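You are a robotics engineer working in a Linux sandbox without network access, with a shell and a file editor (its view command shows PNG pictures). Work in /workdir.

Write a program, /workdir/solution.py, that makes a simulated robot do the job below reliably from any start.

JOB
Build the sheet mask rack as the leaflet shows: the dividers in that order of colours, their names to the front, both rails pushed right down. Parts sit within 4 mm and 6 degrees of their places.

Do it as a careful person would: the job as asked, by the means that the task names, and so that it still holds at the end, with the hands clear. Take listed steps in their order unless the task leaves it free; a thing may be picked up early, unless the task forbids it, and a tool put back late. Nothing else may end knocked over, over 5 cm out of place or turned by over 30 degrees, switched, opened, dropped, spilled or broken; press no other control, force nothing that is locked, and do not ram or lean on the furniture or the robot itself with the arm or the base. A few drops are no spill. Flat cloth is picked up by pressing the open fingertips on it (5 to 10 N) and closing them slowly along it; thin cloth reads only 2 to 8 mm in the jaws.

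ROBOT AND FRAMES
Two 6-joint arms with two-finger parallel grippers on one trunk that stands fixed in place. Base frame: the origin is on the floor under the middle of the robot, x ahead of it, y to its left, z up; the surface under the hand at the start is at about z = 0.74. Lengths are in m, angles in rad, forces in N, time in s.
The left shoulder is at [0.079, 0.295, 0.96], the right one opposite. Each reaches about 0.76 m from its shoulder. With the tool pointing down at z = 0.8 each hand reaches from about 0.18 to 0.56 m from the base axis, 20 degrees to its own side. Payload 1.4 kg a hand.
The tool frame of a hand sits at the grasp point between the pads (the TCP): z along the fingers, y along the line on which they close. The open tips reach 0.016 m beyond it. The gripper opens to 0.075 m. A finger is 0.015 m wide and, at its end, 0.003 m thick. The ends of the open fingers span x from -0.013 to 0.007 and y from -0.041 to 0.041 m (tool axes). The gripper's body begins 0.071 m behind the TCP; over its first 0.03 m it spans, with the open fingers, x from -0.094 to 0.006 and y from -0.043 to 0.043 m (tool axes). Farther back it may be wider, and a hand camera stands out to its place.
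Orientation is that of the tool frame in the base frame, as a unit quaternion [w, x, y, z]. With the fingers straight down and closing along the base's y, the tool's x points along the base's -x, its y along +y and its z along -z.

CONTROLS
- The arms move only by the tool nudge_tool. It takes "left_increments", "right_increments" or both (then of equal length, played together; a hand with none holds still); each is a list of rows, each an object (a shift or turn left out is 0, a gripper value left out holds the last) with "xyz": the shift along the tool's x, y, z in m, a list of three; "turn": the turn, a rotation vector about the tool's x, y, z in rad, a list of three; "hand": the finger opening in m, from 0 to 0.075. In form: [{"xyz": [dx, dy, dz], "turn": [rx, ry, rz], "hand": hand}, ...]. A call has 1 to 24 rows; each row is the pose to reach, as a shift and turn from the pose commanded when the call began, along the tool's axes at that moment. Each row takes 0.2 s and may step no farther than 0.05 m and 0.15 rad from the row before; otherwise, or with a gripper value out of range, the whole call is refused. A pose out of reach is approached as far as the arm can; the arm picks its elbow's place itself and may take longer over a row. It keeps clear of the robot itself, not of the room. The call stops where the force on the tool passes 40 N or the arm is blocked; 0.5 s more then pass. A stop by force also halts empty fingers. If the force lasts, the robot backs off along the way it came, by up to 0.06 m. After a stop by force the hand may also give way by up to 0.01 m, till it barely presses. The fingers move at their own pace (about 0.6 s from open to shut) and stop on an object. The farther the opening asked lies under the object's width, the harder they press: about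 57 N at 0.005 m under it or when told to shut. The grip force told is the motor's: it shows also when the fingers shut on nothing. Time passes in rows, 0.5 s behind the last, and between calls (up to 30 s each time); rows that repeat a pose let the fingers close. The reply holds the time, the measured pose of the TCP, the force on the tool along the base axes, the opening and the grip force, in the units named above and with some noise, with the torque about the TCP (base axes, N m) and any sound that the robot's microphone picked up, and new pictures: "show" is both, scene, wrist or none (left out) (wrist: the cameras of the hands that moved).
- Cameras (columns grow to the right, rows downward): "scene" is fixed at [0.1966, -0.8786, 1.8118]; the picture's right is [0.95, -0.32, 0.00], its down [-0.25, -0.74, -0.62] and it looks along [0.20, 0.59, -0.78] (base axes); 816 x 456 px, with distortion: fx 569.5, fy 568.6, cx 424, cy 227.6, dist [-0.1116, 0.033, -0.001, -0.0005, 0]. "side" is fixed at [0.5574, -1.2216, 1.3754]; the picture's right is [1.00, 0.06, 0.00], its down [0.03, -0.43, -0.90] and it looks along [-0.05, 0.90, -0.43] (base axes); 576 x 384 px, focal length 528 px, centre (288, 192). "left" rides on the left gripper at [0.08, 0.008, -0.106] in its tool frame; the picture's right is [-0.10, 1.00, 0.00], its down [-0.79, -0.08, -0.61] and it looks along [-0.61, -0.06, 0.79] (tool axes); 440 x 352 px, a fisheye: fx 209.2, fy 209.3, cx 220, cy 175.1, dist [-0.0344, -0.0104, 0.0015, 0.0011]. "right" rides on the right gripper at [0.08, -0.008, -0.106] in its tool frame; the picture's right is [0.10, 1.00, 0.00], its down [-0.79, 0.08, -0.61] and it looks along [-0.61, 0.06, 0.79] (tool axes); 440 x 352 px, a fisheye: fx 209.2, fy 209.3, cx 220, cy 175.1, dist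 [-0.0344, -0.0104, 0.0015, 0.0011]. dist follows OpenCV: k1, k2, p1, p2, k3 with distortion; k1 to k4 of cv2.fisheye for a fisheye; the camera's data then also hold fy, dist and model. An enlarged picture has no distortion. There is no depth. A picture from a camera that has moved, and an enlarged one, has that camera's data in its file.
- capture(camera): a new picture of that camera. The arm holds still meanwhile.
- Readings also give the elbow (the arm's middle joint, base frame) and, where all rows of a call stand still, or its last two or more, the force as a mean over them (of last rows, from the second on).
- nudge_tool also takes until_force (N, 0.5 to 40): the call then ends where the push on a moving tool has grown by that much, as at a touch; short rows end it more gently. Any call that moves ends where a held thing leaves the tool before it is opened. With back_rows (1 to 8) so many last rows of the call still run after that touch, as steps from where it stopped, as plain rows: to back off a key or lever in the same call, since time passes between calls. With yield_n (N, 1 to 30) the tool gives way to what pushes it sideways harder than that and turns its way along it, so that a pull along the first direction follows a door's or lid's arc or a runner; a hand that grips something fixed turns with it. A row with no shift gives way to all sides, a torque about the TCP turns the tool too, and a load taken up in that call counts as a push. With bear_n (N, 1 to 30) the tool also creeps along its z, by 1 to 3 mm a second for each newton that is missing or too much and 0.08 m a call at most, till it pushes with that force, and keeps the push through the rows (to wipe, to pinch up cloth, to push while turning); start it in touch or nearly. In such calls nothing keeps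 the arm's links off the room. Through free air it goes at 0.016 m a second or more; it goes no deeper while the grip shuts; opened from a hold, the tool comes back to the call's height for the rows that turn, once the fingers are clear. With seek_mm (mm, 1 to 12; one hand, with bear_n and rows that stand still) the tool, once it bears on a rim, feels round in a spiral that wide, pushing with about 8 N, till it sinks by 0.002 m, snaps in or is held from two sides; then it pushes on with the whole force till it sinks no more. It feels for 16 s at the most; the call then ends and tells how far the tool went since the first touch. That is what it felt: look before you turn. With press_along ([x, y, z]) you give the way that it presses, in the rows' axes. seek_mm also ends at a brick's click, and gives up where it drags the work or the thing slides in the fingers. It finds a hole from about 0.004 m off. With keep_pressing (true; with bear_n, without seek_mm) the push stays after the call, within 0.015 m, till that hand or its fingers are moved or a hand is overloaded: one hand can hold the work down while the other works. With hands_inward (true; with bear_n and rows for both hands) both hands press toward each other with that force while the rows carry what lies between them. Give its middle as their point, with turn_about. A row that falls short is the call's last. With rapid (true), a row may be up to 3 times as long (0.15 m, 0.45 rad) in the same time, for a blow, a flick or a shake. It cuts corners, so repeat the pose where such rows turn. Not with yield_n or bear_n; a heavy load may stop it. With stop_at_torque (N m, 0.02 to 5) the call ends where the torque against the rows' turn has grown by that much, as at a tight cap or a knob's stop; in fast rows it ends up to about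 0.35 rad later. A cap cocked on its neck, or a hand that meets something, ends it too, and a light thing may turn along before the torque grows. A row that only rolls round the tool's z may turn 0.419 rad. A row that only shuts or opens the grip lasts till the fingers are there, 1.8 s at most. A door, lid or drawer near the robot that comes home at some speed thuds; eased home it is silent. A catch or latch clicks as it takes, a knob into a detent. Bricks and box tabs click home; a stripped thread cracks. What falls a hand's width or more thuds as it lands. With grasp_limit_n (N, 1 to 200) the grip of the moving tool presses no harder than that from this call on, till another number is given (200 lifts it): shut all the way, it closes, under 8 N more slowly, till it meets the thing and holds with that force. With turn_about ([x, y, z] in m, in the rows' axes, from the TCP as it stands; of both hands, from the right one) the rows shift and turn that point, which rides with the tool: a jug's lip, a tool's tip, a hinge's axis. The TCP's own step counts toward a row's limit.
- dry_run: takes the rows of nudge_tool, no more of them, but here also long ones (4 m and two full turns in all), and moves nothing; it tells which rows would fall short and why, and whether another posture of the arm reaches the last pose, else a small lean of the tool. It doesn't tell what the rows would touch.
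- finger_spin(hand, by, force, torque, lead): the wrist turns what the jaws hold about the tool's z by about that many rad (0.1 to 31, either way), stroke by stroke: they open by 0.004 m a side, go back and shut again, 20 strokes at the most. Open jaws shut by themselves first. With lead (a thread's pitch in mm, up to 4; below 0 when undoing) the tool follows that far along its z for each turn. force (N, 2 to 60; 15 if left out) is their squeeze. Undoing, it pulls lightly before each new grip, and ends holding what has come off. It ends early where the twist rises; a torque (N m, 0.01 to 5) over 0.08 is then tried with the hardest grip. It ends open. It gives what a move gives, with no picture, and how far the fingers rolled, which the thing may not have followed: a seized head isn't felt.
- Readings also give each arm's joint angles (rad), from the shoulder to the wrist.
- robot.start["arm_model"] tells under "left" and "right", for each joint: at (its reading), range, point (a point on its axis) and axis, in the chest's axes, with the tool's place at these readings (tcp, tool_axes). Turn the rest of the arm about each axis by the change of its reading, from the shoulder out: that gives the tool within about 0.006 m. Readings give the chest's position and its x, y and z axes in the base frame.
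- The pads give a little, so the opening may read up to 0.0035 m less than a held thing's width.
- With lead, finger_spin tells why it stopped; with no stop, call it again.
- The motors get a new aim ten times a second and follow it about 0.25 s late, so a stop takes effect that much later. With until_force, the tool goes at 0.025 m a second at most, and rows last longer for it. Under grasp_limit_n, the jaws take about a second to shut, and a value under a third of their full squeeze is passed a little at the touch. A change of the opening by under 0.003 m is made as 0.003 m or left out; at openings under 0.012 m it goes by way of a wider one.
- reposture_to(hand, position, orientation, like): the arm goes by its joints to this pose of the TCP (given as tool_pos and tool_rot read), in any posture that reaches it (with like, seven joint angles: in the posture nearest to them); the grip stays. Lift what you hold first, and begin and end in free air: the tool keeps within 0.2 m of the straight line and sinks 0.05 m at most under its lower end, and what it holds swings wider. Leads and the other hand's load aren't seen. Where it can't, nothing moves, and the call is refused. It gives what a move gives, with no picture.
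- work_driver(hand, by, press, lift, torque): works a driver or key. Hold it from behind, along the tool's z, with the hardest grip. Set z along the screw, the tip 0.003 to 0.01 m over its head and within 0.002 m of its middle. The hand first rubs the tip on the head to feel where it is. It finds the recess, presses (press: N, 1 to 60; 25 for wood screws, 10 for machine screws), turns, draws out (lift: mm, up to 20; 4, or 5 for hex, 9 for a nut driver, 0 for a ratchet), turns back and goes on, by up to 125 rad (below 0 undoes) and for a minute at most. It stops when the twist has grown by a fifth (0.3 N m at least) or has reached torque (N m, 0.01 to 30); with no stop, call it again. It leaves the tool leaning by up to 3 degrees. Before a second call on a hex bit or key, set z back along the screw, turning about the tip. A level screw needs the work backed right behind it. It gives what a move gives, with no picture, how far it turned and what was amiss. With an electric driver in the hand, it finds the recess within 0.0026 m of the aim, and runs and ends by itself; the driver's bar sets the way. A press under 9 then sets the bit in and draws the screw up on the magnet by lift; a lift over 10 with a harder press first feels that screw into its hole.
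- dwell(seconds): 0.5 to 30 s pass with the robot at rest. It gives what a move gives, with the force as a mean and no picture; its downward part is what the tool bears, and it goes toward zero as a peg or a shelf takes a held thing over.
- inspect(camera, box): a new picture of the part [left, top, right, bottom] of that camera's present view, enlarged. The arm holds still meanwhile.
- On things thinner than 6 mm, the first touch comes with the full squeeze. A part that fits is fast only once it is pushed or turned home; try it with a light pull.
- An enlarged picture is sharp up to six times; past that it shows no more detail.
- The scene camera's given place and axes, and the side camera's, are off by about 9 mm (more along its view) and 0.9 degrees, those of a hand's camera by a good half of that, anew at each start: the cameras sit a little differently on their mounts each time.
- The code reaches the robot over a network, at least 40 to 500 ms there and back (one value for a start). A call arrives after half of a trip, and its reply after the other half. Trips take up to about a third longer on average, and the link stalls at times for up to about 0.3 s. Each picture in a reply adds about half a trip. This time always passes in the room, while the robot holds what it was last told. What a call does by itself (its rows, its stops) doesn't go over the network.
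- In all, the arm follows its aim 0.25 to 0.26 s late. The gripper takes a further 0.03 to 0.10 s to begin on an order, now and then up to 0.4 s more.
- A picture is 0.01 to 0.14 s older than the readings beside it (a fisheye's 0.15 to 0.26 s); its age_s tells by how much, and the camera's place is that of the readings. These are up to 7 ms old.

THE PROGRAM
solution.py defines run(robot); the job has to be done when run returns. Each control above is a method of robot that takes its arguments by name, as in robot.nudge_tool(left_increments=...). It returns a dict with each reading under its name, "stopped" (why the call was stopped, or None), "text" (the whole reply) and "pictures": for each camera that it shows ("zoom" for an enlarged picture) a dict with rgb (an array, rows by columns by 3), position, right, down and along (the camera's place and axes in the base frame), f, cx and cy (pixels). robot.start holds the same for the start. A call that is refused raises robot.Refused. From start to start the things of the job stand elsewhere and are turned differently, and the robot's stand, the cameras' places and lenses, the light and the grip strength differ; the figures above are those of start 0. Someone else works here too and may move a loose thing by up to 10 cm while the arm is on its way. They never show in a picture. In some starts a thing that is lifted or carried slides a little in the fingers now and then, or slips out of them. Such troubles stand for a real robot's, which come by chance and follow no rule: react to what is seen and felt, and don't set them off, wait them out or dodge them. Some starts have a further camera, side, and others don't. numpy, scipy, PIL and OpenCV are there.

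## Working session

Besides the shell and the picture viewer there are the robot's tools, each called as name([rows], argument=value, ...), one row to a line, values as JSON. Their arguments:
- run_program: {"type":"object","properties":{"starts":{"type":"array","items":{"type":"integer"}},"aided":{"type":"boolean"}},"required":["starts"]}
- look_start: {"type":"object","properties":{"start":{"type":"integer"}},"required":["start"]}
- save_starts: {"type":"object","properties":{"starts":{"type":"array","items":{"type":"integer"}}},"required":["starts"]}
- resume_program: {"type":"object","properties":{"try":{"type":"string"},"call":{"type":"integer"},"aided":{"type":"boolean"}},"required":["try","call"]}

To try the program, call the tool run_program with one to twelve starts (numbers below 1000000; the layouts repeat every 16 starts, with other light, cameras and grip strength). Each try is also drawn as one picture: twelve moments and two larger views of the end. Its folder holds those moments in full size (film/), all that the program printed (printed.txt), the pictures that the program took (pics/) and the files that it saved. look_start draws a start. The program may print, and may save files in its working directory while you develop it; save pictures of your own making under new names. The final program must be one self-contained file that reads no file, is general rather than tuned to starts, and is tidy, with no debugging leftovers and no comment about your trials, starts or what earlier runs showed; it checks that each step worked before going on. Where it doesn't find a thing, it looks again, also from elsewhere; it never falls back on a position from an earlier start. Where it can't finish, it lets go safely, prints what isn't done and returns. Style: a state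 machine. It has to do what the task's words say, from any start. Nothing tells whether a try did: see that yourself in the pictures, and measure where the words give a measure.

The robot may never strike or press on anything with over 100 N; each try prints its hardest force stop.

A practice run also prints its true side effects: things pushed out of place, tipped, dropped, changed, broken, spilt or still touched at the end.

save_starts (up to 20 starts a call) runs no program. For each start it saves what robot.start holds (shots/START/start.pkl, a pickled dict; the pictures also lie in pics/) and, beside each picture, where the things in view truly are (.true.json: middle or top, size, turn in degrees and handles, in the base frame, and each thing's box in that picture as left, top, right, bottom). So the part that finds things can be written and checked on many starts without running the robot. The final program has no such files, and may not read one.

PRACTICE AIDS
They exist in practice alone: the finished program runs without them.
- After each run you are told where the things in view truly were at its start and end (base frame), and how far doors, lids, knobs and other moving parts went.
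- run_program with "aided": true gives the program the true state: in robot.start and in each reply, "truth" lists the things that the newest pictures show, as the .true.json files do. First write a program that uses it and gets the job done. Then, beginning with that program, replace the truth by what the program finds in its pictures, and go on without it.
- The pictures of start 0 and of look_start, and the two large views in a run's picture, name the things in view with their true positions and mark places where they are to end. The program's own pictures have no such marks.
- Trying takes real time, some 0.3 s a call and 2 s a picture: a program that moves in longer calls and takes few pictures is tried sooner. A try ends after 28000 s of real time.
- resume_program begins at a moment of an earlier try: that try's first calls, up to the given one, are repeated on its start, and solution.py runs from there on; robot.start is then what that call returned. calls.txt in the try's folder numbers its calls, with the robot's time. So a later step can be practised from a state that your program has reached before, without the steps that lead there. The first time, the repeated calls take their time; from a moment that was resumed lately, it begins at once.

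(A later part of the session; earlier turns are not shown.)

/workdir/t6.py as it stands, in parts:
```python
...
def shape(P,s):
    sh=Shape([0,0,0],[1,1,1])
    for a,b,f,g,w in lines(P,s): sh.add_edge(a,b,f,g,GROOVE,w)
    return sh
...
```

run_program(starts=[200,201,202,203,204,205,206,207,208,209,210,211])

```text
start 200: the program ran to its end; ended at 1052 s after 453 calls; force stops 0; side effects: none; picture: runs/042_start200/film.png
truly, at the start (base frame, m): grooved base middle [0.504, -0.107, 0.751], turned -90.0 degrees; back plate middle [0.564, -0.347, 0.811], turned -94.0 degrees; olive divider middle [0.525, 0.227, 0.801], turned -78.0 degrees; cucumber divider middle [0.514, -0.344, 0.801], turned -94.0 degrees; blueberry divider middle [0.481, 0.217, 0.801], turned -78.0 degrees; pomegranate divider middle [0.426, -0.338, 0.795], turned -94.0 degrees; honey divider middle [0.571, 0.236, 0.795], turned -78.0 degrees; aloe divider middle [0.471, -0.341, 0.795], turned -94.0 degrees; notched rail middle [0.378, 0.196, 0.755], turned 12.0 degrees; notched rail middle [0.364, -0.334, 0.755], turned -4.0 degrees; right file tray middle [0.456, -0.34, 0.75], turned -94.0 degrees; left file tray middle [0.468, 0.215, 0.75], turned -78.0 degrees
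truly, at the end (base frame, m): grooved base middle [0.504, -0.107, 0.751], turned -90.0 degrees; back plate middle [0.587, -0.107, 0.814], turned -90.0 degrees; olive divider middle [0.56, -0.107, 0.804], turned -90.0 degrees; cucumber divider middle [0.532, -0.107, 0.804], turned -90.0 degrees; blueberry divider middle [0.504, -0.107, 0.804], turned -90.0 degrees; pomegranate divider middle [0.475, -0.107, 0.798], turned -90.0 degrees; honey divider middle [0.447, -0.107, 0.798], turned -90.0 degrees; aloe divider middle [0.419, -0.107, 0.798], turned -90.0 degrees; notched rail middle [0.504, -0.04, 0.809], turned 90.0 degrees; notched rail middle [0.503, -0.174, 0.809], turned -90.0 degrees; right file tray middle [0.44, -0.338, 0.75], turned -94.0 degrees; left file tray middle [0.468, 0.215, 0.75], turned -78.0 degrees
The rack is built.

start 201: the program ran to its end; ended at 1144 s after 484 calls; force stops 0; side effects: none; picture: runs/042_start201/film.png
truly, at the start (base frame, m): grooved base middle [0.464, -0.137, 0.751], turned -87.0 degrees; back plate middle [0.577, -0.409, 0.811], turned -90.0 degrees; olive divider middle [0.535, 0.17, 0.801], turned -83.0 degrees; cucumber divider middle [0.527, -0.409, 0.801], turned -90.0 degrees; blueberry divider middle [0.49, 0.164, 0.801], turned -83.0 degrees; pomegranate divider middle [0.439, -0.409, 0.795], turned -90.0 degrees; honey divider middle [0.582, 0.176, 0.795], turned -83.0 degrees; aloe divider middle [0.484, -0.409, 0.795], turned -90.0 degrees; notched rail middle [0.386, 0.15, 0.755], turned 7.0 degrees; notched rail middle [0.377, -0.408, 0.755], turned 0.0 degrees; left file tray middle [0.478, 0.162, 0.75], turned -83.0 degrees; right file tray middle [0.469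, -0.409, 0.75], turned -90.0 degrees
truly, at the end (base frame, m): grooved base middle [0.464, -0.137, 0.751], turned -87.0 degrees; back plate middle [0.549, -0.132, 0.814], turned -87.0 degrees; olive divider middle [0.52, -0.134, 0.804], turned -87.0 degrees; cucumber divider middle [0.492, -0.135, 0.804], turned -87.0 degrees; blueberry divider middle [0.464, -0.137, 0.804], turned -87.0 degrees; pomegranate divider middle [0.436, -0.138, 0.798], turned -87.0 degrees; honey divider middle [0.408, -0.139, 0.798], turned -87.0 degrees; aloe divider middle [0.38, -0.141, 0.798], turned -87.0 degrees; notched rail middle [0.461, -0.07, 0.809], turned 93.0 degrees; notched rail middle [0.468, -0.203, 0.809], turned 93.0 degrees; right file tray middle [0.446, -0.409, 0.75], turned -91.0 degrees; left file tray middle [0.479, 0.162, 0.75], turned -83.0 degrees
truly, parts that move: pink gift box right lid wing turns from 90 (shut) to 0 (open) degrees: 0 at the start, 0 to 0 on the way, 0 at the end
The rack is built.

start 202: the program ran to its end; ended at 982 s after 483 calls; force stops 0; side effects: none; picture: runs/042_start202/film.png
truly, at the start (base frame, m): grooved base middle [0.431, -0.175, 0.751], turned -93.0 degrees; back plate middle [0.537, -0.47, 0.811], turned -100.0 degrees; olive divider middle [0.474, 0.194, 0.801], turned -83.0 degrees; cucumber divider middle [0.487, -0.461, 0.801], turned -100.0 degrees; blueberry divider middle [0.429, 0.189, 0.801], turned -83.0 degrees; pomegranate divider middle [0.401, -0.446, 0.795], turned -100.0 degrees; honey divider middle [0.521, 0.2, 0.795], turned -83.0 degrees; aloe divider middle [0.445, -0.454, 0.795], turned -100.0 degrees; notched rail middle [0.325, 0.176, 0.755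], turned 7.0 degrees; notched rail middle [0.34, -0.435, 0.755], turned -10.0 degrees; right file tray middle [0.43, -0.451, 0.75], turned -100.0 degrees; left file tray middle [0.416, 0.187, 0.75], turned -83.0 degrees
truly, at the end (base frame, m): grooved base middle [0.431, -0.176, 0.751], turned -93.0 degrees; back plate middle [0.515, -0.18, 0.814], turned -93.0 degrees; olive divider middle [0.487, -0.178, 0.804], turned -93.0 degrees; cucumber divider middle [0.459, -0.177, 0.804], turned -93.0 degrees; blueberry divider middle [0.431, -0.175, 0.804], turned -93.0 degrees; pomegranate divider middle [0.403, -0.174, 0.798], turned -93.0 degrees; honey divider middle [0.375, -0.172, 0.798], turned -93.0 degrees; aloe divider middle [0.347, -0.171, 0.798], turned -93.0 degrees; notched rail middle [0.434, -0.108, 0.809], turned 87.0 degrees; notched rail middle [0.427, -0.241, 0.809], turned 87.0 degrees; right file tray middle [0.43, -0.451, 0.75], turned -100.0 degrees; left file tray middle [0.417, 0.187, 0.75], turned -83.0 degrees
pick: the right arm does not reach the back plate this way
The rack is built.

start 203: the program ran to its end; ended at 941 s after 419 calls; force stops 0; side effects: none; picture: runs/042_start203/film.png
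truly, at the start (base frame, m): grooved base middle [0.435, -0.164, 0.751], turned -92.0 degrees; back plate middle [0.539, -0.393, 0.811], turned -86.0 degrees; olive divider middle [0.476, 0.178, 0.801], turned -80.0 degrees; cucumber divider middle [0.488, -0.396, 0.801], turned -86.0 degrees; blueberry divider middle [0.432, 0.17, 0.801], turned -80.0 degrees; pomegranate divider middle [0.401, -0.402, 0.795], turned -86.0 degrees; honey divider middle [0.523, 0.186, 0.795], turned -80.0 degrees; aloe divider middle [0.446, -0.399, 0.795], turned -86.0 degrees; notched rail middle [0.329, 0.152, 0.755], turned 10.0 degrees; notched rail middle [0.339, -0.406, 0.755], turned 4.0 degrees; left file tray middle [0.419, 0.168, 0.75], turned -80.0 degrees; right file tray middle [0.431, -0.4, 0.75], turned -86.0 degrees
truly, at the end (base frame, m): grooved base middle [0.435, -0.164, 0.751], turned -92.0 degrees; back plate middle [0.519, -0.167, 0.814], turned -92.0 degrees; olive divider middle [0.491, -0.166, 0.804], turned -92.0 degrees; cucumber divider middle [0.463, -0.165, 0.804], turned -92.0 degrees; blueberry divider middle [0.435, -0.164, 0.804], turned -92.0 degrees; pomegranate divider middle [0.407, -0.163, 0.798], turned -92.0 degrees; honey divider middle [0.379, -0.162, 0.798], turned -92.0 degrees; aloe divider middle [0.351, -0.16, 0.798], turned -92.0 degrees; notched rail middle [0.437, -0.097, 0.81], turned 88.0 degrees; notched rail middle [0.432, -0.23, 0.81], turned 88.0 degrees; right file tray middle [0.431, -0.4, 0.75], turned -86.0 degrees; left file tray middle [0.421, 0.168, 0.75], turned -80.0 degrees
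The rack is built.

start 204: the program ran to its end; ended at 1042 s after 449 calls; force stops 0; side effects: none; picture: runs/042_start204/film.png
truly, at the start (base frame, m): grooved base middle [0.483, -0.173, 0.751], turned -82.0 degrees; back plate middle [0.587, -0.437, 0.811], turned -88.0 degrees; olive divider middle [0.51, 0.11, 0.801], turned -87.0 degrees; cucumber divider middle [0.536, -0.438, 0.801], turned -88.0 degrees; blueberry divider middle [0.465, 0.108, 0.801], turned -87.0 degrees; pomegranate divider middle [0.449, -0.441, 0.795], turned -88.0 degrees; honey divider middle [0.557, 0.112, 0.795], turned -87.0 degrees; aloe divider middle [0.494, -0.44, 0.795], turned -88.0 degrees; notched rail middle [0.361, 0.103, 0.755], turned 3.0 degrees; notched rail middle [0.387, -0.444, 0.755], turned 2.0 degrees; left file tray middle [0.453, 0.107, 0.75], turned -87.0 degrees; right file tray middle [0.479, -0.44, 0.75], turned -88.0 degrees
truly, at the end (base frame, m): grooved base middle [0.454, -0.177, 0.751], turned -82.0 degrees; back plate middle [0.537, -0.164, 0.814], turned -82.0 degrees; olive divider middle [0.509, -0.168, 0.804], turned -82.0 degrees; cucumber divider middle [0.481, -0.172, 0.804], turned -82.0 degrees; blueberry divider middle [0.454, -0.176, 0.804], turned -82.0 degrees; pomegranate divider middle [0.426, -0.18, 0.798], turned -82.0 degrees; honey divider middle [0.398, -0.185, 0.798], turned -82.0 degrees; aloe divider middle [0.371, -0.189, 0.798], turned -82.0 degrees; notched rail middle [0.444, -0.111, 0.809], turned -82.0 degrees; notched rail middle [0.463, -0.242, 0.809], turned 98.0 degrees; right file tray middle [0.478, -0.44, 0.75], turned -88.0 degrees; left file tray middle [0.453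, 0.107, 0.75], turned -87.0 degrees
truly, parts that move: pink gift box right back ear turns from 90 (shut) to 0 (open) degrees: 0 at the start, 0 to 0 on the way, 0 at the end; pink gift box right lid wing turns from 90 (shut) to 0 (open) degrees: 0 at the start, 0 to 0 on the way, 0 at the end; pink gift box right front ear turns from 90 (shut) to 0 (open) degrees: -0 at the start, -0 to -0 on the way, -0 at the end; pink gift box right side turns from 90 (shut) to 0 (open) degrees: 0 at the start, 0 to 0 on the way, 0 at the end
The rack is built.

start 205: the program ran to its end; ended at 963 s after 407 calls; force stops 0; side effects: none; picture: runs/042_start205/film.png
truly, at the start (base frame, m): grooved base middle [0.344, -0.16, 0.751], turned -86.0 degrees; back plate middle [0.445, -0.418, 0.811], turned -97.0 degrees; olive divider middle [0.39, 0.177, 0.801], turned -92.0 degrees; cucumber divider middle [0.395, -0.412, 0.801], turned -97.0 degrees; blueberry divider middle [0.345, 0.179, 0.801], turned -92.0 degrees; pomegranate divider middle [0.308, -0.401, 0.795], turned -97.0 degrees; honey divider middle [0.438, 0.175, 0.795], turned -92.0 degrees; aloe divider middle [0.352, -0.407, 0.795], turned -97.0 degrees; notched rail middle [0.241, 0.183, 0.755], turned -2.0 degrees; notched rail middle [0.246, -0.394, 0.755], turned -7.0 degrees; right file tray middle [0.337, -0.405, 0.75], turned -97.0 degrees; left file tray middle [0.333, 0.179, 0.75], turned -92.0 degrees; rack leaflet middle [0.629, -0.163, 0.873], turned -97.0 degrees
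truly, at the end (base frame, m): grooved base middle [0.344, -0.16, 0.751], turned -86.0 degrees; back plate middle [0.428, -0.154, 0.814], turned -86.0 degrees; olive divider middle [0.399, -0.156, 0.804], turned -86.0 degrees; cucumber divider middle [0.372, -0.158, 0.804], turned -86.0 degrees; blueberry divider middle [0.344, -0.16, 0.804], turned -86.0 degrees; pomegranate divider middle [0.316, -0.162, 0.798], turned -86.0 degrees; honey divider middle [0.288, -0.164, 0.798], turned -86.0 degrees; aloe divider middle [0.26, -0.166, 0.798], turned -86.0 degrees; notched rail middle [0.339, -0.094, 0.809], turned -86.0 degrees; notched rail middle [0.348, -0.227, 0.809], turned 94.0 degrees; right file tray middle [0.337, -0.405, 0.75], turned -97.0 degrees; left file tray middle [0.333, 0.179, 0.75], turned -92.0 degrees; rack leaflet middle [0.629, -0.163, 0.873], turned -97.0 degrees
The rack is built.

start 206: the program ran to its end; ended at 1110 s after 513 calls; force stops 0; side effects: none; picture: runs/042_start206/film.png
truly, at the start (base frame, m): grooved base middle [0.488, -0.115, 0.751], turned -97.0 degrees; back plate middle [0.584, -0.378, 0.811], turned -85.0 degrees; olive divider middle [0.534, 0.131, 0.801], turned -93.0 degrees; cucumber divider middle [0.534, -0.383, 0.801], turned -85.0 degrees; blueberry divider middle [0.489, 0.134, 0.801], turned -93.0 degrees; pomegranate divider middle [0.447, -0.391, 0.795], turned -85.0 degrees; honey divider middle [0.581, 0.129, 0.795], turned -93.0 degrees; aloe divider middle [0.491, -0.387, 0.795], turned -85.0 degrees; notched rail middle [0.384, 0.14, 0.755], turned -3.0 degrees; notched rail middle [0.385, -0.397, 0.755], turned 5.0 degrees; left file tray middle [0.476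, 0.135, 0.75], turned -93.0 degrees; right file tray middle [0.476, -0.388, 0.75], turned -85.0 degrees
truly, at the end (base frame, m): grooved base middle [0.488, -0.116, 0.751], turned -97.0 degrees; back plate middle [0.572, -0.125, 0.814], turned -97.0 degrees; olive divider middle [0.544, -0.122, 0.804], turned -97.0 degrees; cucumber divider middle [0.516, -0.118, 0.804], turned -97.0 degrees; blueberry divider middle [0.488, -0.115, 0.804], turned -97.0 degrees; pomegranate divider middle [0.46, -0.112, 0.798], turned -97.0 degrees; honey divider middle [0.433, -0.109, 0.798], turned -97.0 degrees; aloe divider middle [0.404, -0.105, 0.798], turned -97.0 degrees; notched rail middle [0.496, -0.049, 0.809], turned 83.0 degrees; notched rail middle [0.48, -0.182, 0.809], turned 83.0 degrees; right file tray middle [0.454, -0.391, 0.75], turned -86.0 degrees; left file tray middle [0.447, 0.134, 0.75], turned -94.0 degrees
pick: the left rail is not where it was
The rack is built.

start 207: the program ran to its end; ended at 1042 s after 487 calls; force stops 0; side effects: none; picture: runs/042_start207/film.png
truly, at the start (base frame, m): grooved base middle [0.477, -0.165, 0.751], turned -98.0 degrees; back plate middle [0.582, -0.406, 0.811], turned -92.0 degrees; olive divider middle [0.522, 0.133, 0.801], turned -87.0 degrees; cucumber divider middle [0.531, -0.405, 0.801], turned -92.0 degrees; blueberry divider middle [0.477, 0.131, 0.801], turned -87.0 degrees; pomegranate divider middle [0.443, -0.402, 0.795], turned -92.0 degrees; honey divider middle [0.569, 0.136, 0.795], turned -87.0 degrees; aloe divider middle [0.488, -0.403, 0.795], turned -92.0 degrees; notched rail middle [0.373, 0.125, 0.755], turned 3.0 degrees; notched rail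 middle [0.381, -0.401, 0.755], turned -2.0 degrees; left file tray middle [0.464, 0.13, 0.75], turned -87.0 degrees; right file tray middle [0.473, -0.403, 0.75], turned -92.0 degrees
truly, at the end (base frame, m): grooved base middle [0.477, -0.165, 0.751], turned -98.0 degrees; back plate middle [0.56, -0.177, 0.814], turned -98.0 degrees; olive divider middle [0.533, -0.173, 0.804], turned -98.0 degrees; cucumber divider middle [0.505, -0.169, 0.804], turned -98.0 degrees; blueberry divider middle [0.477, -0.166, 0.804], turned -98.0 degrees; pomegranate divider middle [0.449, -0.162, 0.798], turned -98.0 degrees; honey divider middle [0.421, -0.158, 0.798], turned -98.0 degrees; aloe divider middle [0.394, -0.154, 0.798], turned -97.0 degrees; notched rail middle [0.486, -0.099, 0.809], turned -98.0 degrees; notched rail middle [0.468, -0.232, 0.809], turned 82.0 degrees; right file tray middle [0.453, -0.4, 0.75], turned -91.0 degrees; left file tray middle [0.464, 0.13, 0.75], turned -87.0 degrees
truly, parts that move: pink gift box right lid wing turns from 90 (shut) to 0 (open) degrees: 0 at the start, 0 to 0 on the way, 0 at the end; pink gift box right back ear turns from 90 (shut) to 0 (open) degrees: 0 at the start, 0 to 0 on the way, 0 at the end; pink gift box right side turns from 90 (shut) to 0 (open) degrees: 0 at the start, 0 to 0 on the way, 0 at the end; pink gift box lid turns from 90 (shut) to 0 (open) degrees: 0 at the start, 0 to 0 on the way, 0 at the end
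The rack is built.

start 208: the program ran to its end; ended at 1192 s after 477 calls; force stops 0; side effects: none; picture: runs/042_start208/film.png
truly, at the start (base frame, m): grooved base middle [0.45, -0.15, 0.751], turned -90.0 degrees; back plate middle [0.546, -0.382, 0.811], turned -90.0 degrees; olive divider middle [0.491, 0.122, 0.801], turned -90.0 degrees; cucumber divider middle [0.496, -0.382, 0.801], turned -90.0 degrees; blueberry divider middle [0.446, 0.122, 0.801], turned -90.0 degrees; pomegranate divider middle [0.408, -0.381, 0.795], turned -90.0 degrees; honey divider middle [0.538, 0.122, 0.795], turned -90.0 degrees; aloe divider middle [0.453, -0.382, 0.795], turned -90.0 degrees; notched rail middle [0.341, 0.122, 0.755], turned 0.0 degrees; notched rail middle [0.346, -0.381, 0.755], turned 0.0 degrees; left file tray middle [0.433, 0.122, 0.75], turned -90.0 degrees; right file tray middle [0.438, -0.381, 0.75], turned -90.0 degrees
truly, at the end (base frame, m): grooved base middle [0.45, -0.15, 0.751], turned -90.0 degrees; back plate middle [0.534, -0.15, 0.814], turned -90.0 degrees; olive divider middle [0.506, -0.15, 0.804], turned -90.0 degrees; cucumber divider middle [0.478, -0.15, 0.804], turned -90.0 degrees; blueberry divider middle [0.45, -0.15, 0.804], turned -90.0 degrees; pomegranate divider middle [0.422, -0.15, 0.798], turned -90.0 degrees; honey divider middle [0.394, -0.15, 0.798], turned -90.0 degrees; aloe divider middle [0.366, -0.15, 0.798], turned -90.0 degrees; notched rail middle [0.451, -0.083, 0.809], turned 90.0 degrees; notched rail middle [0.45, -0.217, 0.809], turned 90.0 degrees; right file tray middle [0.438, -0.381, 0.75], turned -90.0 degrees; left file tray middle [0.434, 0.122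, 0.75], turned -90.0 degrees
truly, parts that move: pink gift box right back ear turns from 90 (shut) to 0 (open) degrees: 0 at the start, 0 to 0 on the way, 0 at the end; pink gift box right lid wing turns from 90 (shut) to 0 (open) degrees: 0 at the start, 0 to 0 on the way, 0 at the end; pink gift box right front ear turns from 90 (shut) to 0 (open) degrees: -0 at the start, -0 to -0 on the way, -0 at the end; pink gift box right side turns from 90 (shut) to 0 (open) degrees: 0 at the start, 0 to 0 on the way, 0 at the end
The rack is built.

start 209: the program ran to its end; ended at 1119 s after 489 calls; force stops 0; side effects: none; picture: runs/042_start209/film.png
truly, at the start (base frame, m): grooved base middle [0.42, -0.173, 0.751], turned -101.0 degrees; back plate middle [0.532, -0.45, 0.811], turned -84.0 degrees; olive divider middle [0.488, 0.136, 0.801], turned -69.0 degrees; cucumber divider middle [0.482, -0.456, 0.801], turned -84.0 degrees; blueberry divider middle [0.446, 0.12, 0.801], turned -69.0 degrees; pomegranate divider middle [0.395, -0.465, 0.795], turned -84.0 degrees; honey divider middle [0.532, 0.153, 0.795], turned -69.0 degrees; aloe divider middle [0.439, -0.46, 0.795], turned -84.0 degrees; notched rail middle [0.348, 0.083, 0.755], turned 21.0 degrees; notched rail middle [0.333, -0.472, 0.755], turned 6.0 degrees; right file tray middle [0.424, -0.462, 0.75], turned -84.0 degrees
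truly, at the end (base frame, m): grooved base middle [0.42, -0.173, 0.751], turned -102.0 degrees; back plate middle [0.503, -0.189, 0.814], turned -102.0 degrees; olive divider middle [0.475, -0.184, 0.804], turned -102.0 degrees; cucumber divider middle [0.448, -0.178, 0.804], turned -102.0 degrees; blueberry divider middle [0.42, -0.173, 0.804], turned -102.0 degrees; pomegranate divider middle [0.393, -0.167, 0.798], turned -102.0 degrees; honey divider middle [0.365, -0.161, 0.798], turned -102.0 degrees; aloe divider middle [0.338, -0.156, 0.798], turned -101.0 degrees; notched rail middle [0.433, -0.107, 0.809], turned 78.0 degrees; notched rail middle [0.407, -0.237, 0.809], turned 78.0 degrees; right file tray middle [0.424, -0.462, 0.75], turned -84.0 degrees; left file tray middle [0.432, 0.115, 0.75], turned -70.0 degrees
truly, parts that move: pink gift box right lid wing turns from 90 (shut) to 0 (open) degrees: 0 at the start, 0 to 0 on the way, 0 at the end
pick: the left rail is not where it was
The rack is built.

start 210: the program ran to its end; ended at 1257 s after 576 calls; force stops 0; side effects: none; picture: runs/042_start210/film.png
truly, at the start (base frame, m): grooved base middle [0.473, -0.174, 0.751], turned -91.0 degrees; back plate middle [0.587, -0.414, 0.811], turned -83.0 degrees; olive divider middle [0.506, 0.09, 0.801], turned -91.0 degrees; cucumber divider middle [0.536, -0.42, 0.801], turned -83.0 degrees; blueberry divider middle [0.461, 0.091, 0.801], turned -91.0 degrees; pomegranate divider middle [0.449, -0.43, 0.795], turned -83.0 degrees; honey divider middle [0.553, 0.089, 0.795], turned -91.0 degrees; aloe divider middle [0.494, -0.425, 0.795], turned -83.0 degrees; notched rail middle [0.356, 0.094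, 0.755], turned -1.0 degrees; notched rail middle [0.388, -0.438, 0.755], turned 7.0 degrees; left file tray middle [0.448, 0.092, 0.75], turned -91.0 degrees; right file tray middle [0.479, -0.427, 0.75], turned -83.0 degrees
truly, at the end (base frame, m): grooved base middle [0.535, -0.134, 0.751], turned -91.0 degrees; back plate middle [0.618, -0.136, 0.814], turned -91.0 degrees; olive divider middle [0.59, -0.135, 0.804], turned -91.0 degrees; cucumber divider middle [0.562, -0.135, 0.804], turned -91.0 degrees; blueberry divider middle [0.534, -0.134, 0.804], turned -91.0 degrees; pomegranate divider middle [0.506, -0.134, 0.798], turned -91.0 degrees; honey divider middle [0.478, -0.134, 0.798], turned -91.0 degrees; aloe divider middle [0.45, -0.133, 0.798], turned -91.0 degrees; notched rail middle [0.535, -0.068, 0.81], turned -91.0 degrees; notched rail middle [0.532, -0.201, 0.81], turned 89.0 degrees; right file tray middle [0.44, -0.435, 0.75], turned -84.0 degrees; left file tray middle [0.448, 0.092, 0.75], turned -91.0 degrees
pick: the right arm does not reach the back plate this way
draw_nearer: the base is not where it was
pick: the right arm does not reach the back plate this way
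The rack is built.

start 211: the program ran to its end; ended at 978 s after 425 calls; force stops 0; side effects: none; picture: runs/042_start211/film.png
truly, at the start (base frame, m): grooved base middle [0.425, -0.104, 0.751], turned -92.0 degrees; back plate middle [0.542, -0.375, 0.811], turned -100.0 degrees; olive divider middle [0.488, 0.223, 0.801], turned -93.0 degrees; cucumber divider middle [0.492, -0.366, 0.801], turned -100.0 degrees; blueberry divider middle [0.443, 0.225, 0.801], turned -93.0 degrees; pomegranate divider middle [0.406, -0.35, 0.795], turned -100.0 degrees; honey divider middle [0.536, 0.22, 0.795], turned -93.0 degrees; aloe divider middle [0.45, -0.358, 0.795], turned -100.0 degrees; notched rail middle [0.339, 0.231, 0.755], turned -3.0 degrees; notched rail middle [0.345, -0.339, 0.755], turned -10.0 degrees; right file tray middle [0.435, -0.355, 0.75], turned -100.0 degrees; left file tray middle [0.431, 0.226, 0.75], turned -93.0 degrees
truly, at the end (base frame, m): grooved base middle [0.425, -0.104, 0.751], turned -92.0 degrees; back plate middle [0.509, -0.108, 0.814], turned -92.0 degrees; olive divider middle [0.481, -0.107, 0.804], turned -92.0 degrees; cucumber divider middle [0.453, -0.106, 0.804], turned -92.0 degrees; blueberry divider middle [0.425, -0.105, 0.804], turned -92.0 degrees; pomegranate divider middle [0.397, -0.103, 0.798], turned -92.0 degrees; honey divider middle [0.369, -0.102, 0.798], turned -92.0 degrees; aloe divider middle [0.341, -0.101, 0.798], turned -92.0 degrees; notched rail middle [0.428, -0.038, 0.809], turned 88.0 degrees; notched rail middle [0.422, -0.171, 0.809], turned -92.0 degrees; right file tray middle [0.417, -0.352, 0.75], turned -100.0 degrees; left file tray middle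 [0.431, 0.226, 0.75], turned -93.0 degrees
truly, parts that move: pink gift box lid turns from 90 (shut) to 0 (open) degrees: 0 at the start, 0 to 0 on the way, 0 at the end
pick: the right arm does not reach the back plate this way
The rack is built.
```

```bash
cd /workdir; ls runs/042_start206 runs/042_start206/film; cat runs/042_start206/printed.txt; cat fin.py | head -30; ls runs/042_start206/pics | tail -5
```

```text
runs/042_start206:
calls.txt
film
film.png
pics
printed.txt
solution.py

runs/042_start206/film:
00_0s.png
01_37s.png
02_76s.png
03_114s.png
04_168s.png
05_243s.png
06_385s.png
07_539s.png
08_710s.png
09_834s.png
10_982s.png
11_1110s.png
pick: the left rail is not where it was
The rack is built.
"""python3 fin.py RUN... : last true places of the parts in the base's frame (aided runs)"""
import pickle,sys,glob,numpy as np
for run in sys.argv[1:]:
    L=pickle.load(open(sorted(glob.glob(f'/workdir/runs/{run}*'))[0]+'/log.pkl','rb'))
    T=[r['truth'] for n,(a,b,r) in sorted(L['calls'].items()) if r.get('truth') and any('base' in x['name'] for x in r['truth'])][-1]
    B=[x for x in T if 'base' in x['name']][0]
    print(run,B)
    for x in T:
        if 'divider' in x['name'] or 'plate' in x['name'] or 'rail' in x['name']: print('  ',{k:v for k,v in x.items() if k!='box'})
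559_zoom.png
564_zoom.json
564_zoom.png
569_zoom.json
569_zoom.png
```

View /workdir/runs/042_start210/film.png

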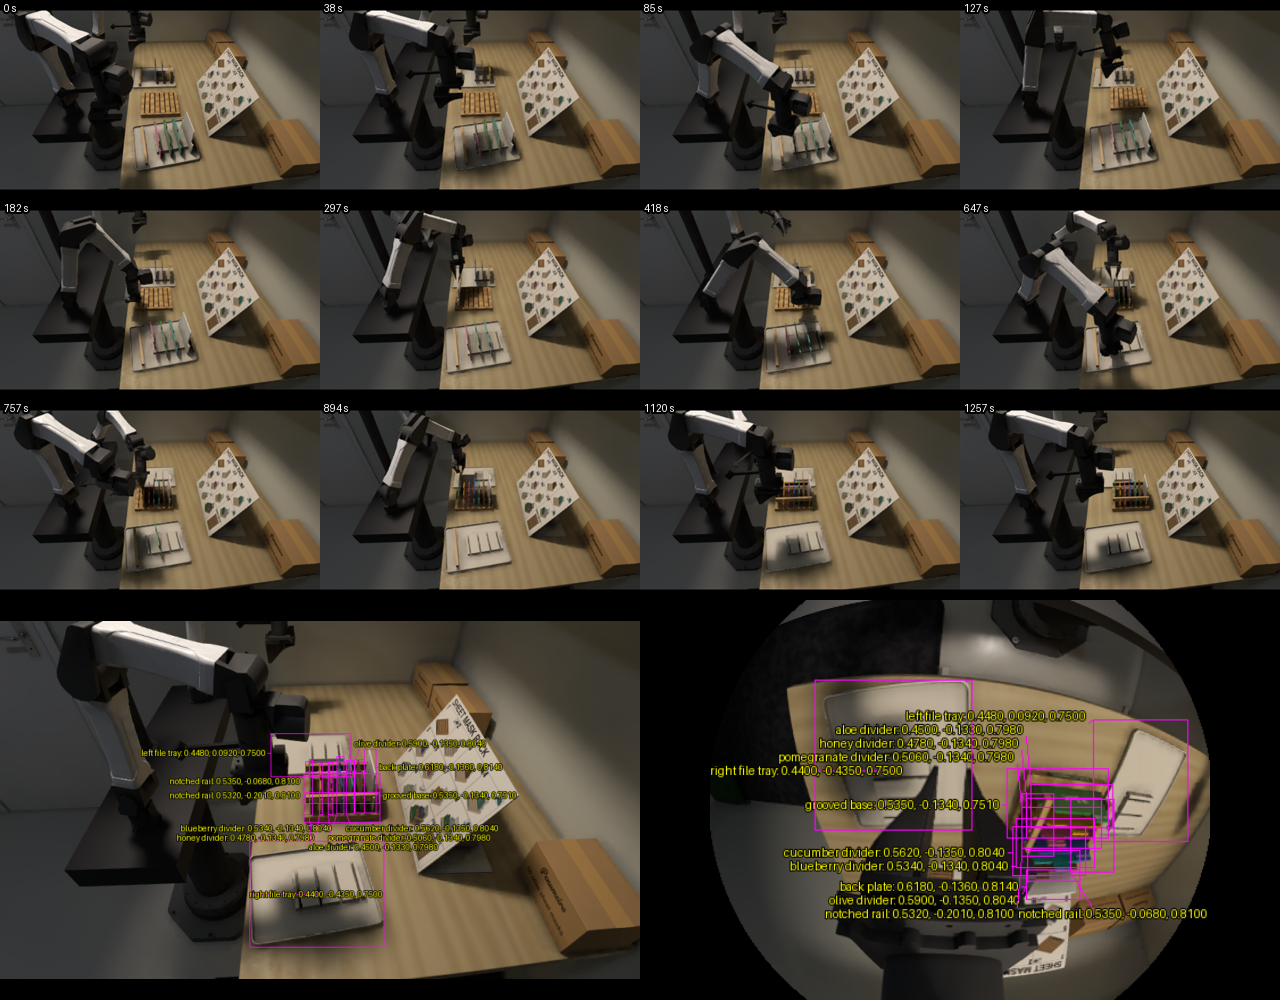

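```bash
cd /workdir && cat > t66.py <<'E'
import numpy as np,cv2,glob
D={
200:(-90,[(504,-107),(587,-107),(560,-107),(532,-107),(504,-107),(475,-107),(447,-107),(419,-107),(504,-40),(503,-174)]),
201:(-87,[(464,-137),(549,-132),(520,-134),(492,-135),(464,-137),(436,-138),(408,-139),(380,-141),(461,-70),(468,-203)]),
202:(-93,[(431,-176),(515,-180),(487,-178),(459,-177),(431,-175),(403,-174),(375,-172),(347,-171),(434,-108),(427,-241)]),
203:(-92,[(435,-164),(519,-167),(491,-166),(463,-165),(435,-164),(407,-163),(379,-162),(351,-160),(437,-97),(432,-230)]),
204:(-82,[(454,-177),(537,-164),(509,-168),(481,-172),(454,-176),(426,-180),(398,-185),(371,-189),(444,-111),(463,-242)]),
205:(-86,[(344,-160),(428,-154),(399,-156),(372,-158),(344,-160),(316,-162),(288,-164),(260,-166),(339,-94),(348,-227)]),
206:(-97,[(488,-116),(572,-125),(544,-122),(516,-118),(488,-115),(460,-112),(433,-109),(404,-105),(496,-49),(480,-182)]),
207:(-98,[(477,-165),(560,-177),(533,-173),(505,-169),(477,-166),(449,-162),(421,-158),(394,-154),(486,-99),(468,-232)]),
208:(-90,[(450,-150),(534,-150),(506,-150),(478,-150),(450,-150),(422,-150),(394,-150),(366,-150),(451,-83),(450,-217)]),
209:(-102,[(420,-173),(503,-189),(475,-184),(448,-178),(420,-173),(393,-167),(365,-161),(338,-156),(433,-107),(407,-237)]),
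210:(-91,[(535,-134),(618,-136),(590,-135),(562,-135),(534,-134),(506,-134),(478,-134),(450,-133),(535,-68),(532,-201)]),
211:(-92,[(425,-104),(509,-108),(481,-107),(453,-106),(425,-105),(397,-103),(369,-102),(341,-101),(428,-38),(422,-171)])}
seat=np.array([(x,0) for x in range(84,-85,-28)]+[(0,66.5),(0,-66.5)])
for s,(yaw,P) in D.items():
    a=np.radians(yaw+90);R=np.array([[np.cos(a),-np.sin(a)],[np.sin(a),np.cos(a)]]);P=np.array(P,float)
    e=np.linalg.norm((P[1:]-P[0])@R-seat,axis=1);print(s,'worst %.1f mm'%e.max())
t=[]
for s in D:
    f=sorted(glob.glob(f'runs/042_start{s}/pics/*_zoom.png'))[-2:]
    im=np.hstack([cv2.resize(cv2.imread(x),(310,310),interpolation=cv2.INTER_AREA) for x in f]);im=np.clip(im*1.3,0,255).astype(np.uint8)
    cv2.putText(im,str(s),(5,20),0,.7,(0,255,255),2);t.append(im)
cv2.imwrite('v/a.png',np.vstack([np.hstack(t[i:i+3]) for i in range(0,12,3)]))
E
python3 t66.py; for s in 200 205 211; do cmp runs/042_start$s/solution.py solution.py && echo same; done
```

```text
200 worst 1.1 mm
201 worst 1.3 mm
202 worst 1.7 mm
203 worst 1.1 mm
204 worst 1.3 mm
205 worst 0.9 mm
206 worst 1.4 mm
207 worst 1.2 mm
208 worst 1.1 mm
209 worst 1.7 mm
210 worst 1.9 mm
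211 worst 1.1 mm
same
same
same
```

View /workdir/v/a.png

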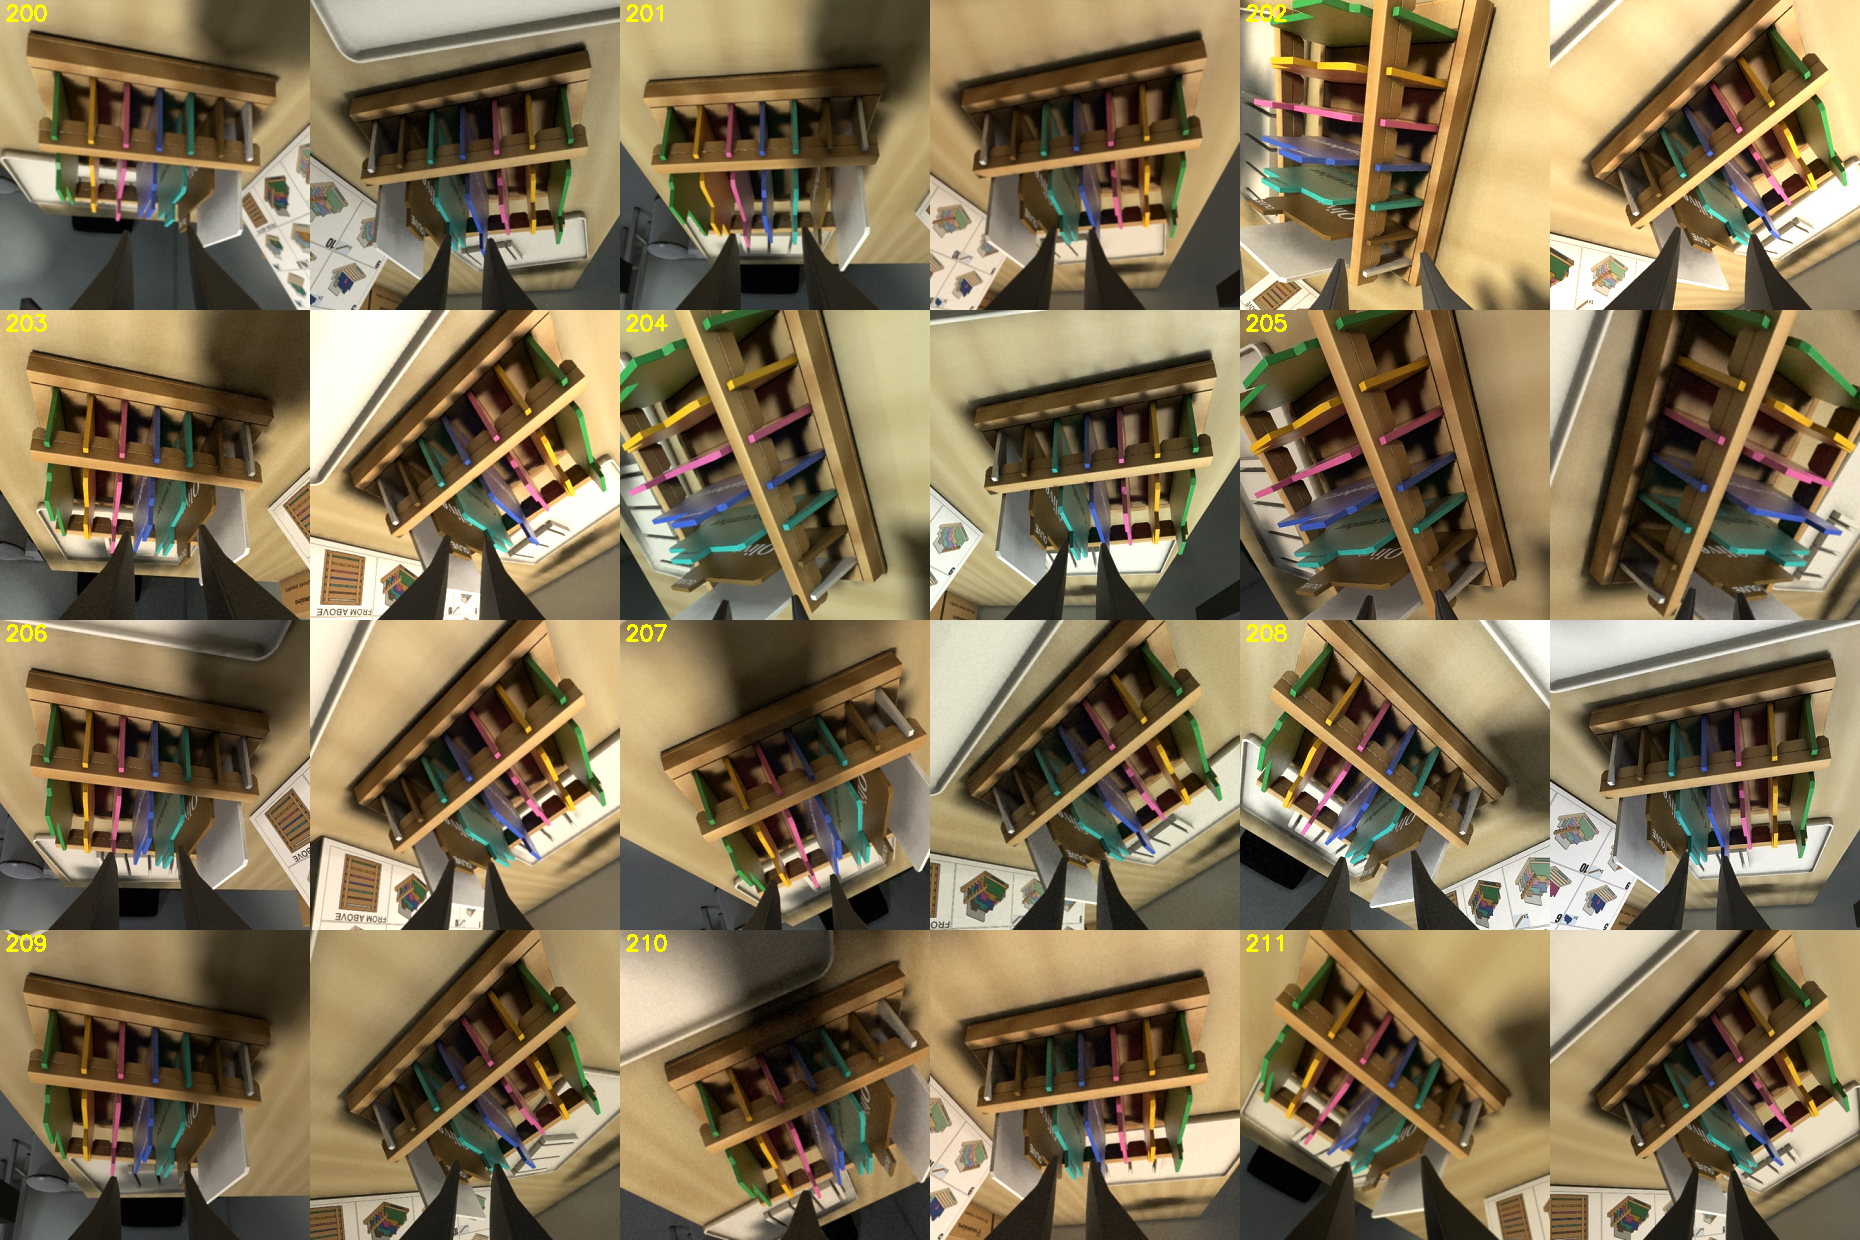

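View /workdir/runs/042_start206/film.png

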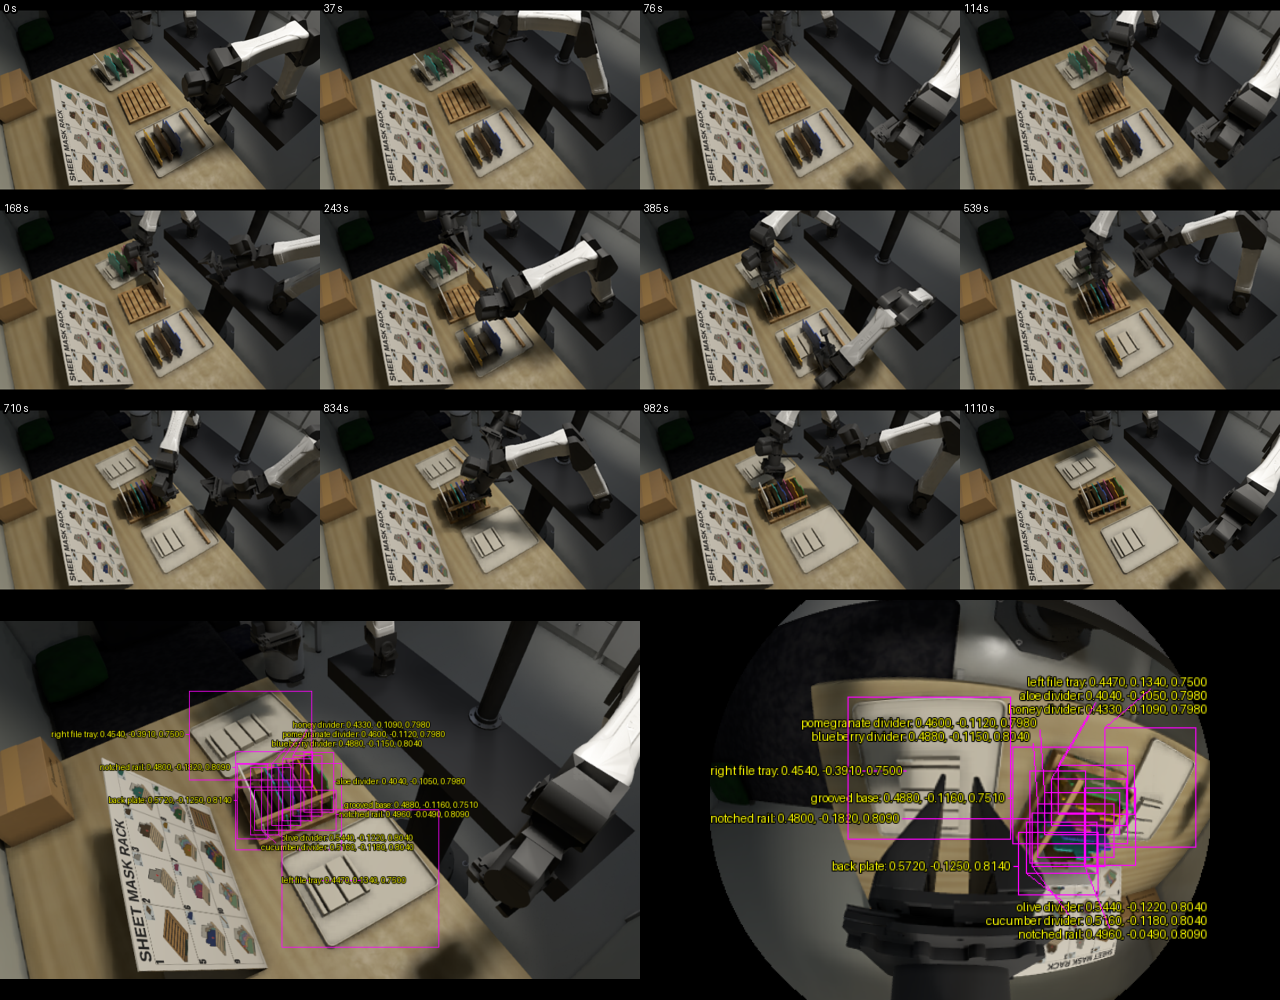

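```bash
cd /workdir && for s in 206 209; do echo $s; awk '$4=="capture" || $4=="inspect"' runs/042_start$s/calls.txt | awk '$2>640 && $2<900 {printf "%s:%s%s ",$1,int($2),substr($4,1,1)}'; echo; ls runs/042_start$s/pics/*_left.png runs/042_start$s/pics/*_right.png | xargs -n1 basename | tr '\n' ' '; echo; ls runs/042_start$s/film | tr '\n' ' '; echo; done
```

```text
206
323:649i 325:651i 327:655i 339:687i 340:687i 343:694i 344:694i 346:701i 347:701i 349:710i 350:710i 356:722i 357:722i 361:737i 368:755i 370:764i 371:764i 376:775i 378:783i 379:783i 380:784c 381:785i 382:785i 383:786i 384:788i 385:788i 386:788i 387:790i 388:790i 389:790i 390:792i 391:792i 392:793i 393:794i 394:795i 395:795i 396:797i 397:797i 398:797i 402:807i 404:808i 406:812i 415:833i 416:834i 419:845i 420:845i 423:855i 424:856i 427:867i 428:867i 430:878i 431:878i 436:891i 438:895i 
000_left.png 000_right.png 003_right.png 008_right.png 011_right.png 018_left.png 022_left.png 026_left.png 030_left.png 033_left.png 430_left.png 
00_0s.png 01_37s.png 02_76s.png 03_114s.png 04_168s.png 05_243s.png 06_385s.png 07_539s.png 08_710s.png 09_834s.png 10_982s.png 11_1110s.png 
209
304:644i 305:644i 308:656i 310:659i 312:663i 324:698i 325:698i 327:704i 328:704i 330:711i 331:711i 333:718i 334:718i 340:731i 341:732i 346:749i 348:751i 353:766i 355:773i 356:774i 361:786i 363:794i 364:795i 365:795c 366:797i 367:797i 368:798i 369:800i 370:800i 371:802i 372:802i 373:803i 374:804i 375:805i 376:805i 377:807i 378:808i 379:809i 380:810i 381:810i 382:811i 386:822i 388:824i 390:827i 397:846i 398:847i 401:857i 402:858i 405:871i 406:871i 408:884i 409:884i 
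000_left.png 000_right.png 004_right.png 008_right.png 011_right.png 019_left.png 024_left.png 028_left.png 031_left.png 415_left.png 
00_0s.png 01_40s.png 02_79s.png 03_122s.png 04_177s.png 05_251s.png 06_353s.png 07_495s.png 08_696s.png 09_828s.png 10_971s.png 11_1119s.png 
```

```bash
cd /workdir && ls runs/042_start206/pics | grep png | awk -F_ '$1>395 && $1<462' | tr '\n' ' '; echo; ls runs/042_start209/pics | grep png | awk -F_ '$1>385 && $1<445'| tr '\n' ' '; python3 - <<'E'
import cv2,glob,numpy as np,os
rows=[]
for s,k,first in ((206,430,22),(209,415,24)):
    f=sorted(glob.glob(f'runs/042_start{s}/pics/*.png'));n=lambda x:int(os.path.basename(x)[:3])
    i=[j for j,x in enumerate(f) if n(x)==k][0]
    a=[j for j,x in enumerate(f) if n(x)==first][0]
    t=[]
    for x in [f[a],f[i-5],f[i-4],f[i-3],f[i-2],f[i]]:
        im=cv2.imread(x);im=cv2.resize(im,(int(310*im.shape[1]/im.shape[0]),310),interpolation=cv2.INTER_AREA)
        im=im[:,(im.shape[1]-310)//2:][:,:310].copy();im=np.clip(im*1.2,0,255).astype(np.uint8)
        cv2.putText(im,f'{s} '+os.path.basename(x)[:-4],(5,20),0,.6,(0,255,255),2);t.append(im)
    rows.append(np.hstack(t))
cv2.imwrite('v/a.png',np.vstack(rows))
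E
```

```text
398_zoom.png 399_zoom.png 405_zoom.png 406_zoom.png 410_zoom.png 418_zoom.png 420_zoom.png 421_zoom.png 426_zoom.png 428_zoom.png 429_zoom.png 430_left.png 431_zoom.png 432_zoom.png 433_zoom.png 434_zoom.png 435_zoom.png 436_zoom.png 437_zoom.png 439_zoom.png 440_zoom.png 441_zoom.png 442_zoom.png 443_zoom.png 444_zoom.png 445_zoom.png 446_zoom.png 447_zoom.png 448_zoom.png 449_zoom.png 453_zoom.png 455_zoom.png 457_zoom.png 
388_zoom.png 389_zoom.png 395_zoom.png 397_zoom.png 402_zoom.png 404_zoom.png 405_zoom.png 411_zoom.png 413_zoom.png 414_zoom.png 415_left.png 416_zoom.png 417_zoom.png 418_zoom.png 419_zoom.png 420_zoom.png 421_zoom.png 422_zoom.png 423_zoom.png 424_zoom.png 425_zoom.png 426_zoom.png 427_zoom.png 428_zoom.png 429_zoom.png 430_zoom.png 431_zoom.png 432_zoom.png 436_zoom.png 438_zoom.png 441_zoom.png 
```

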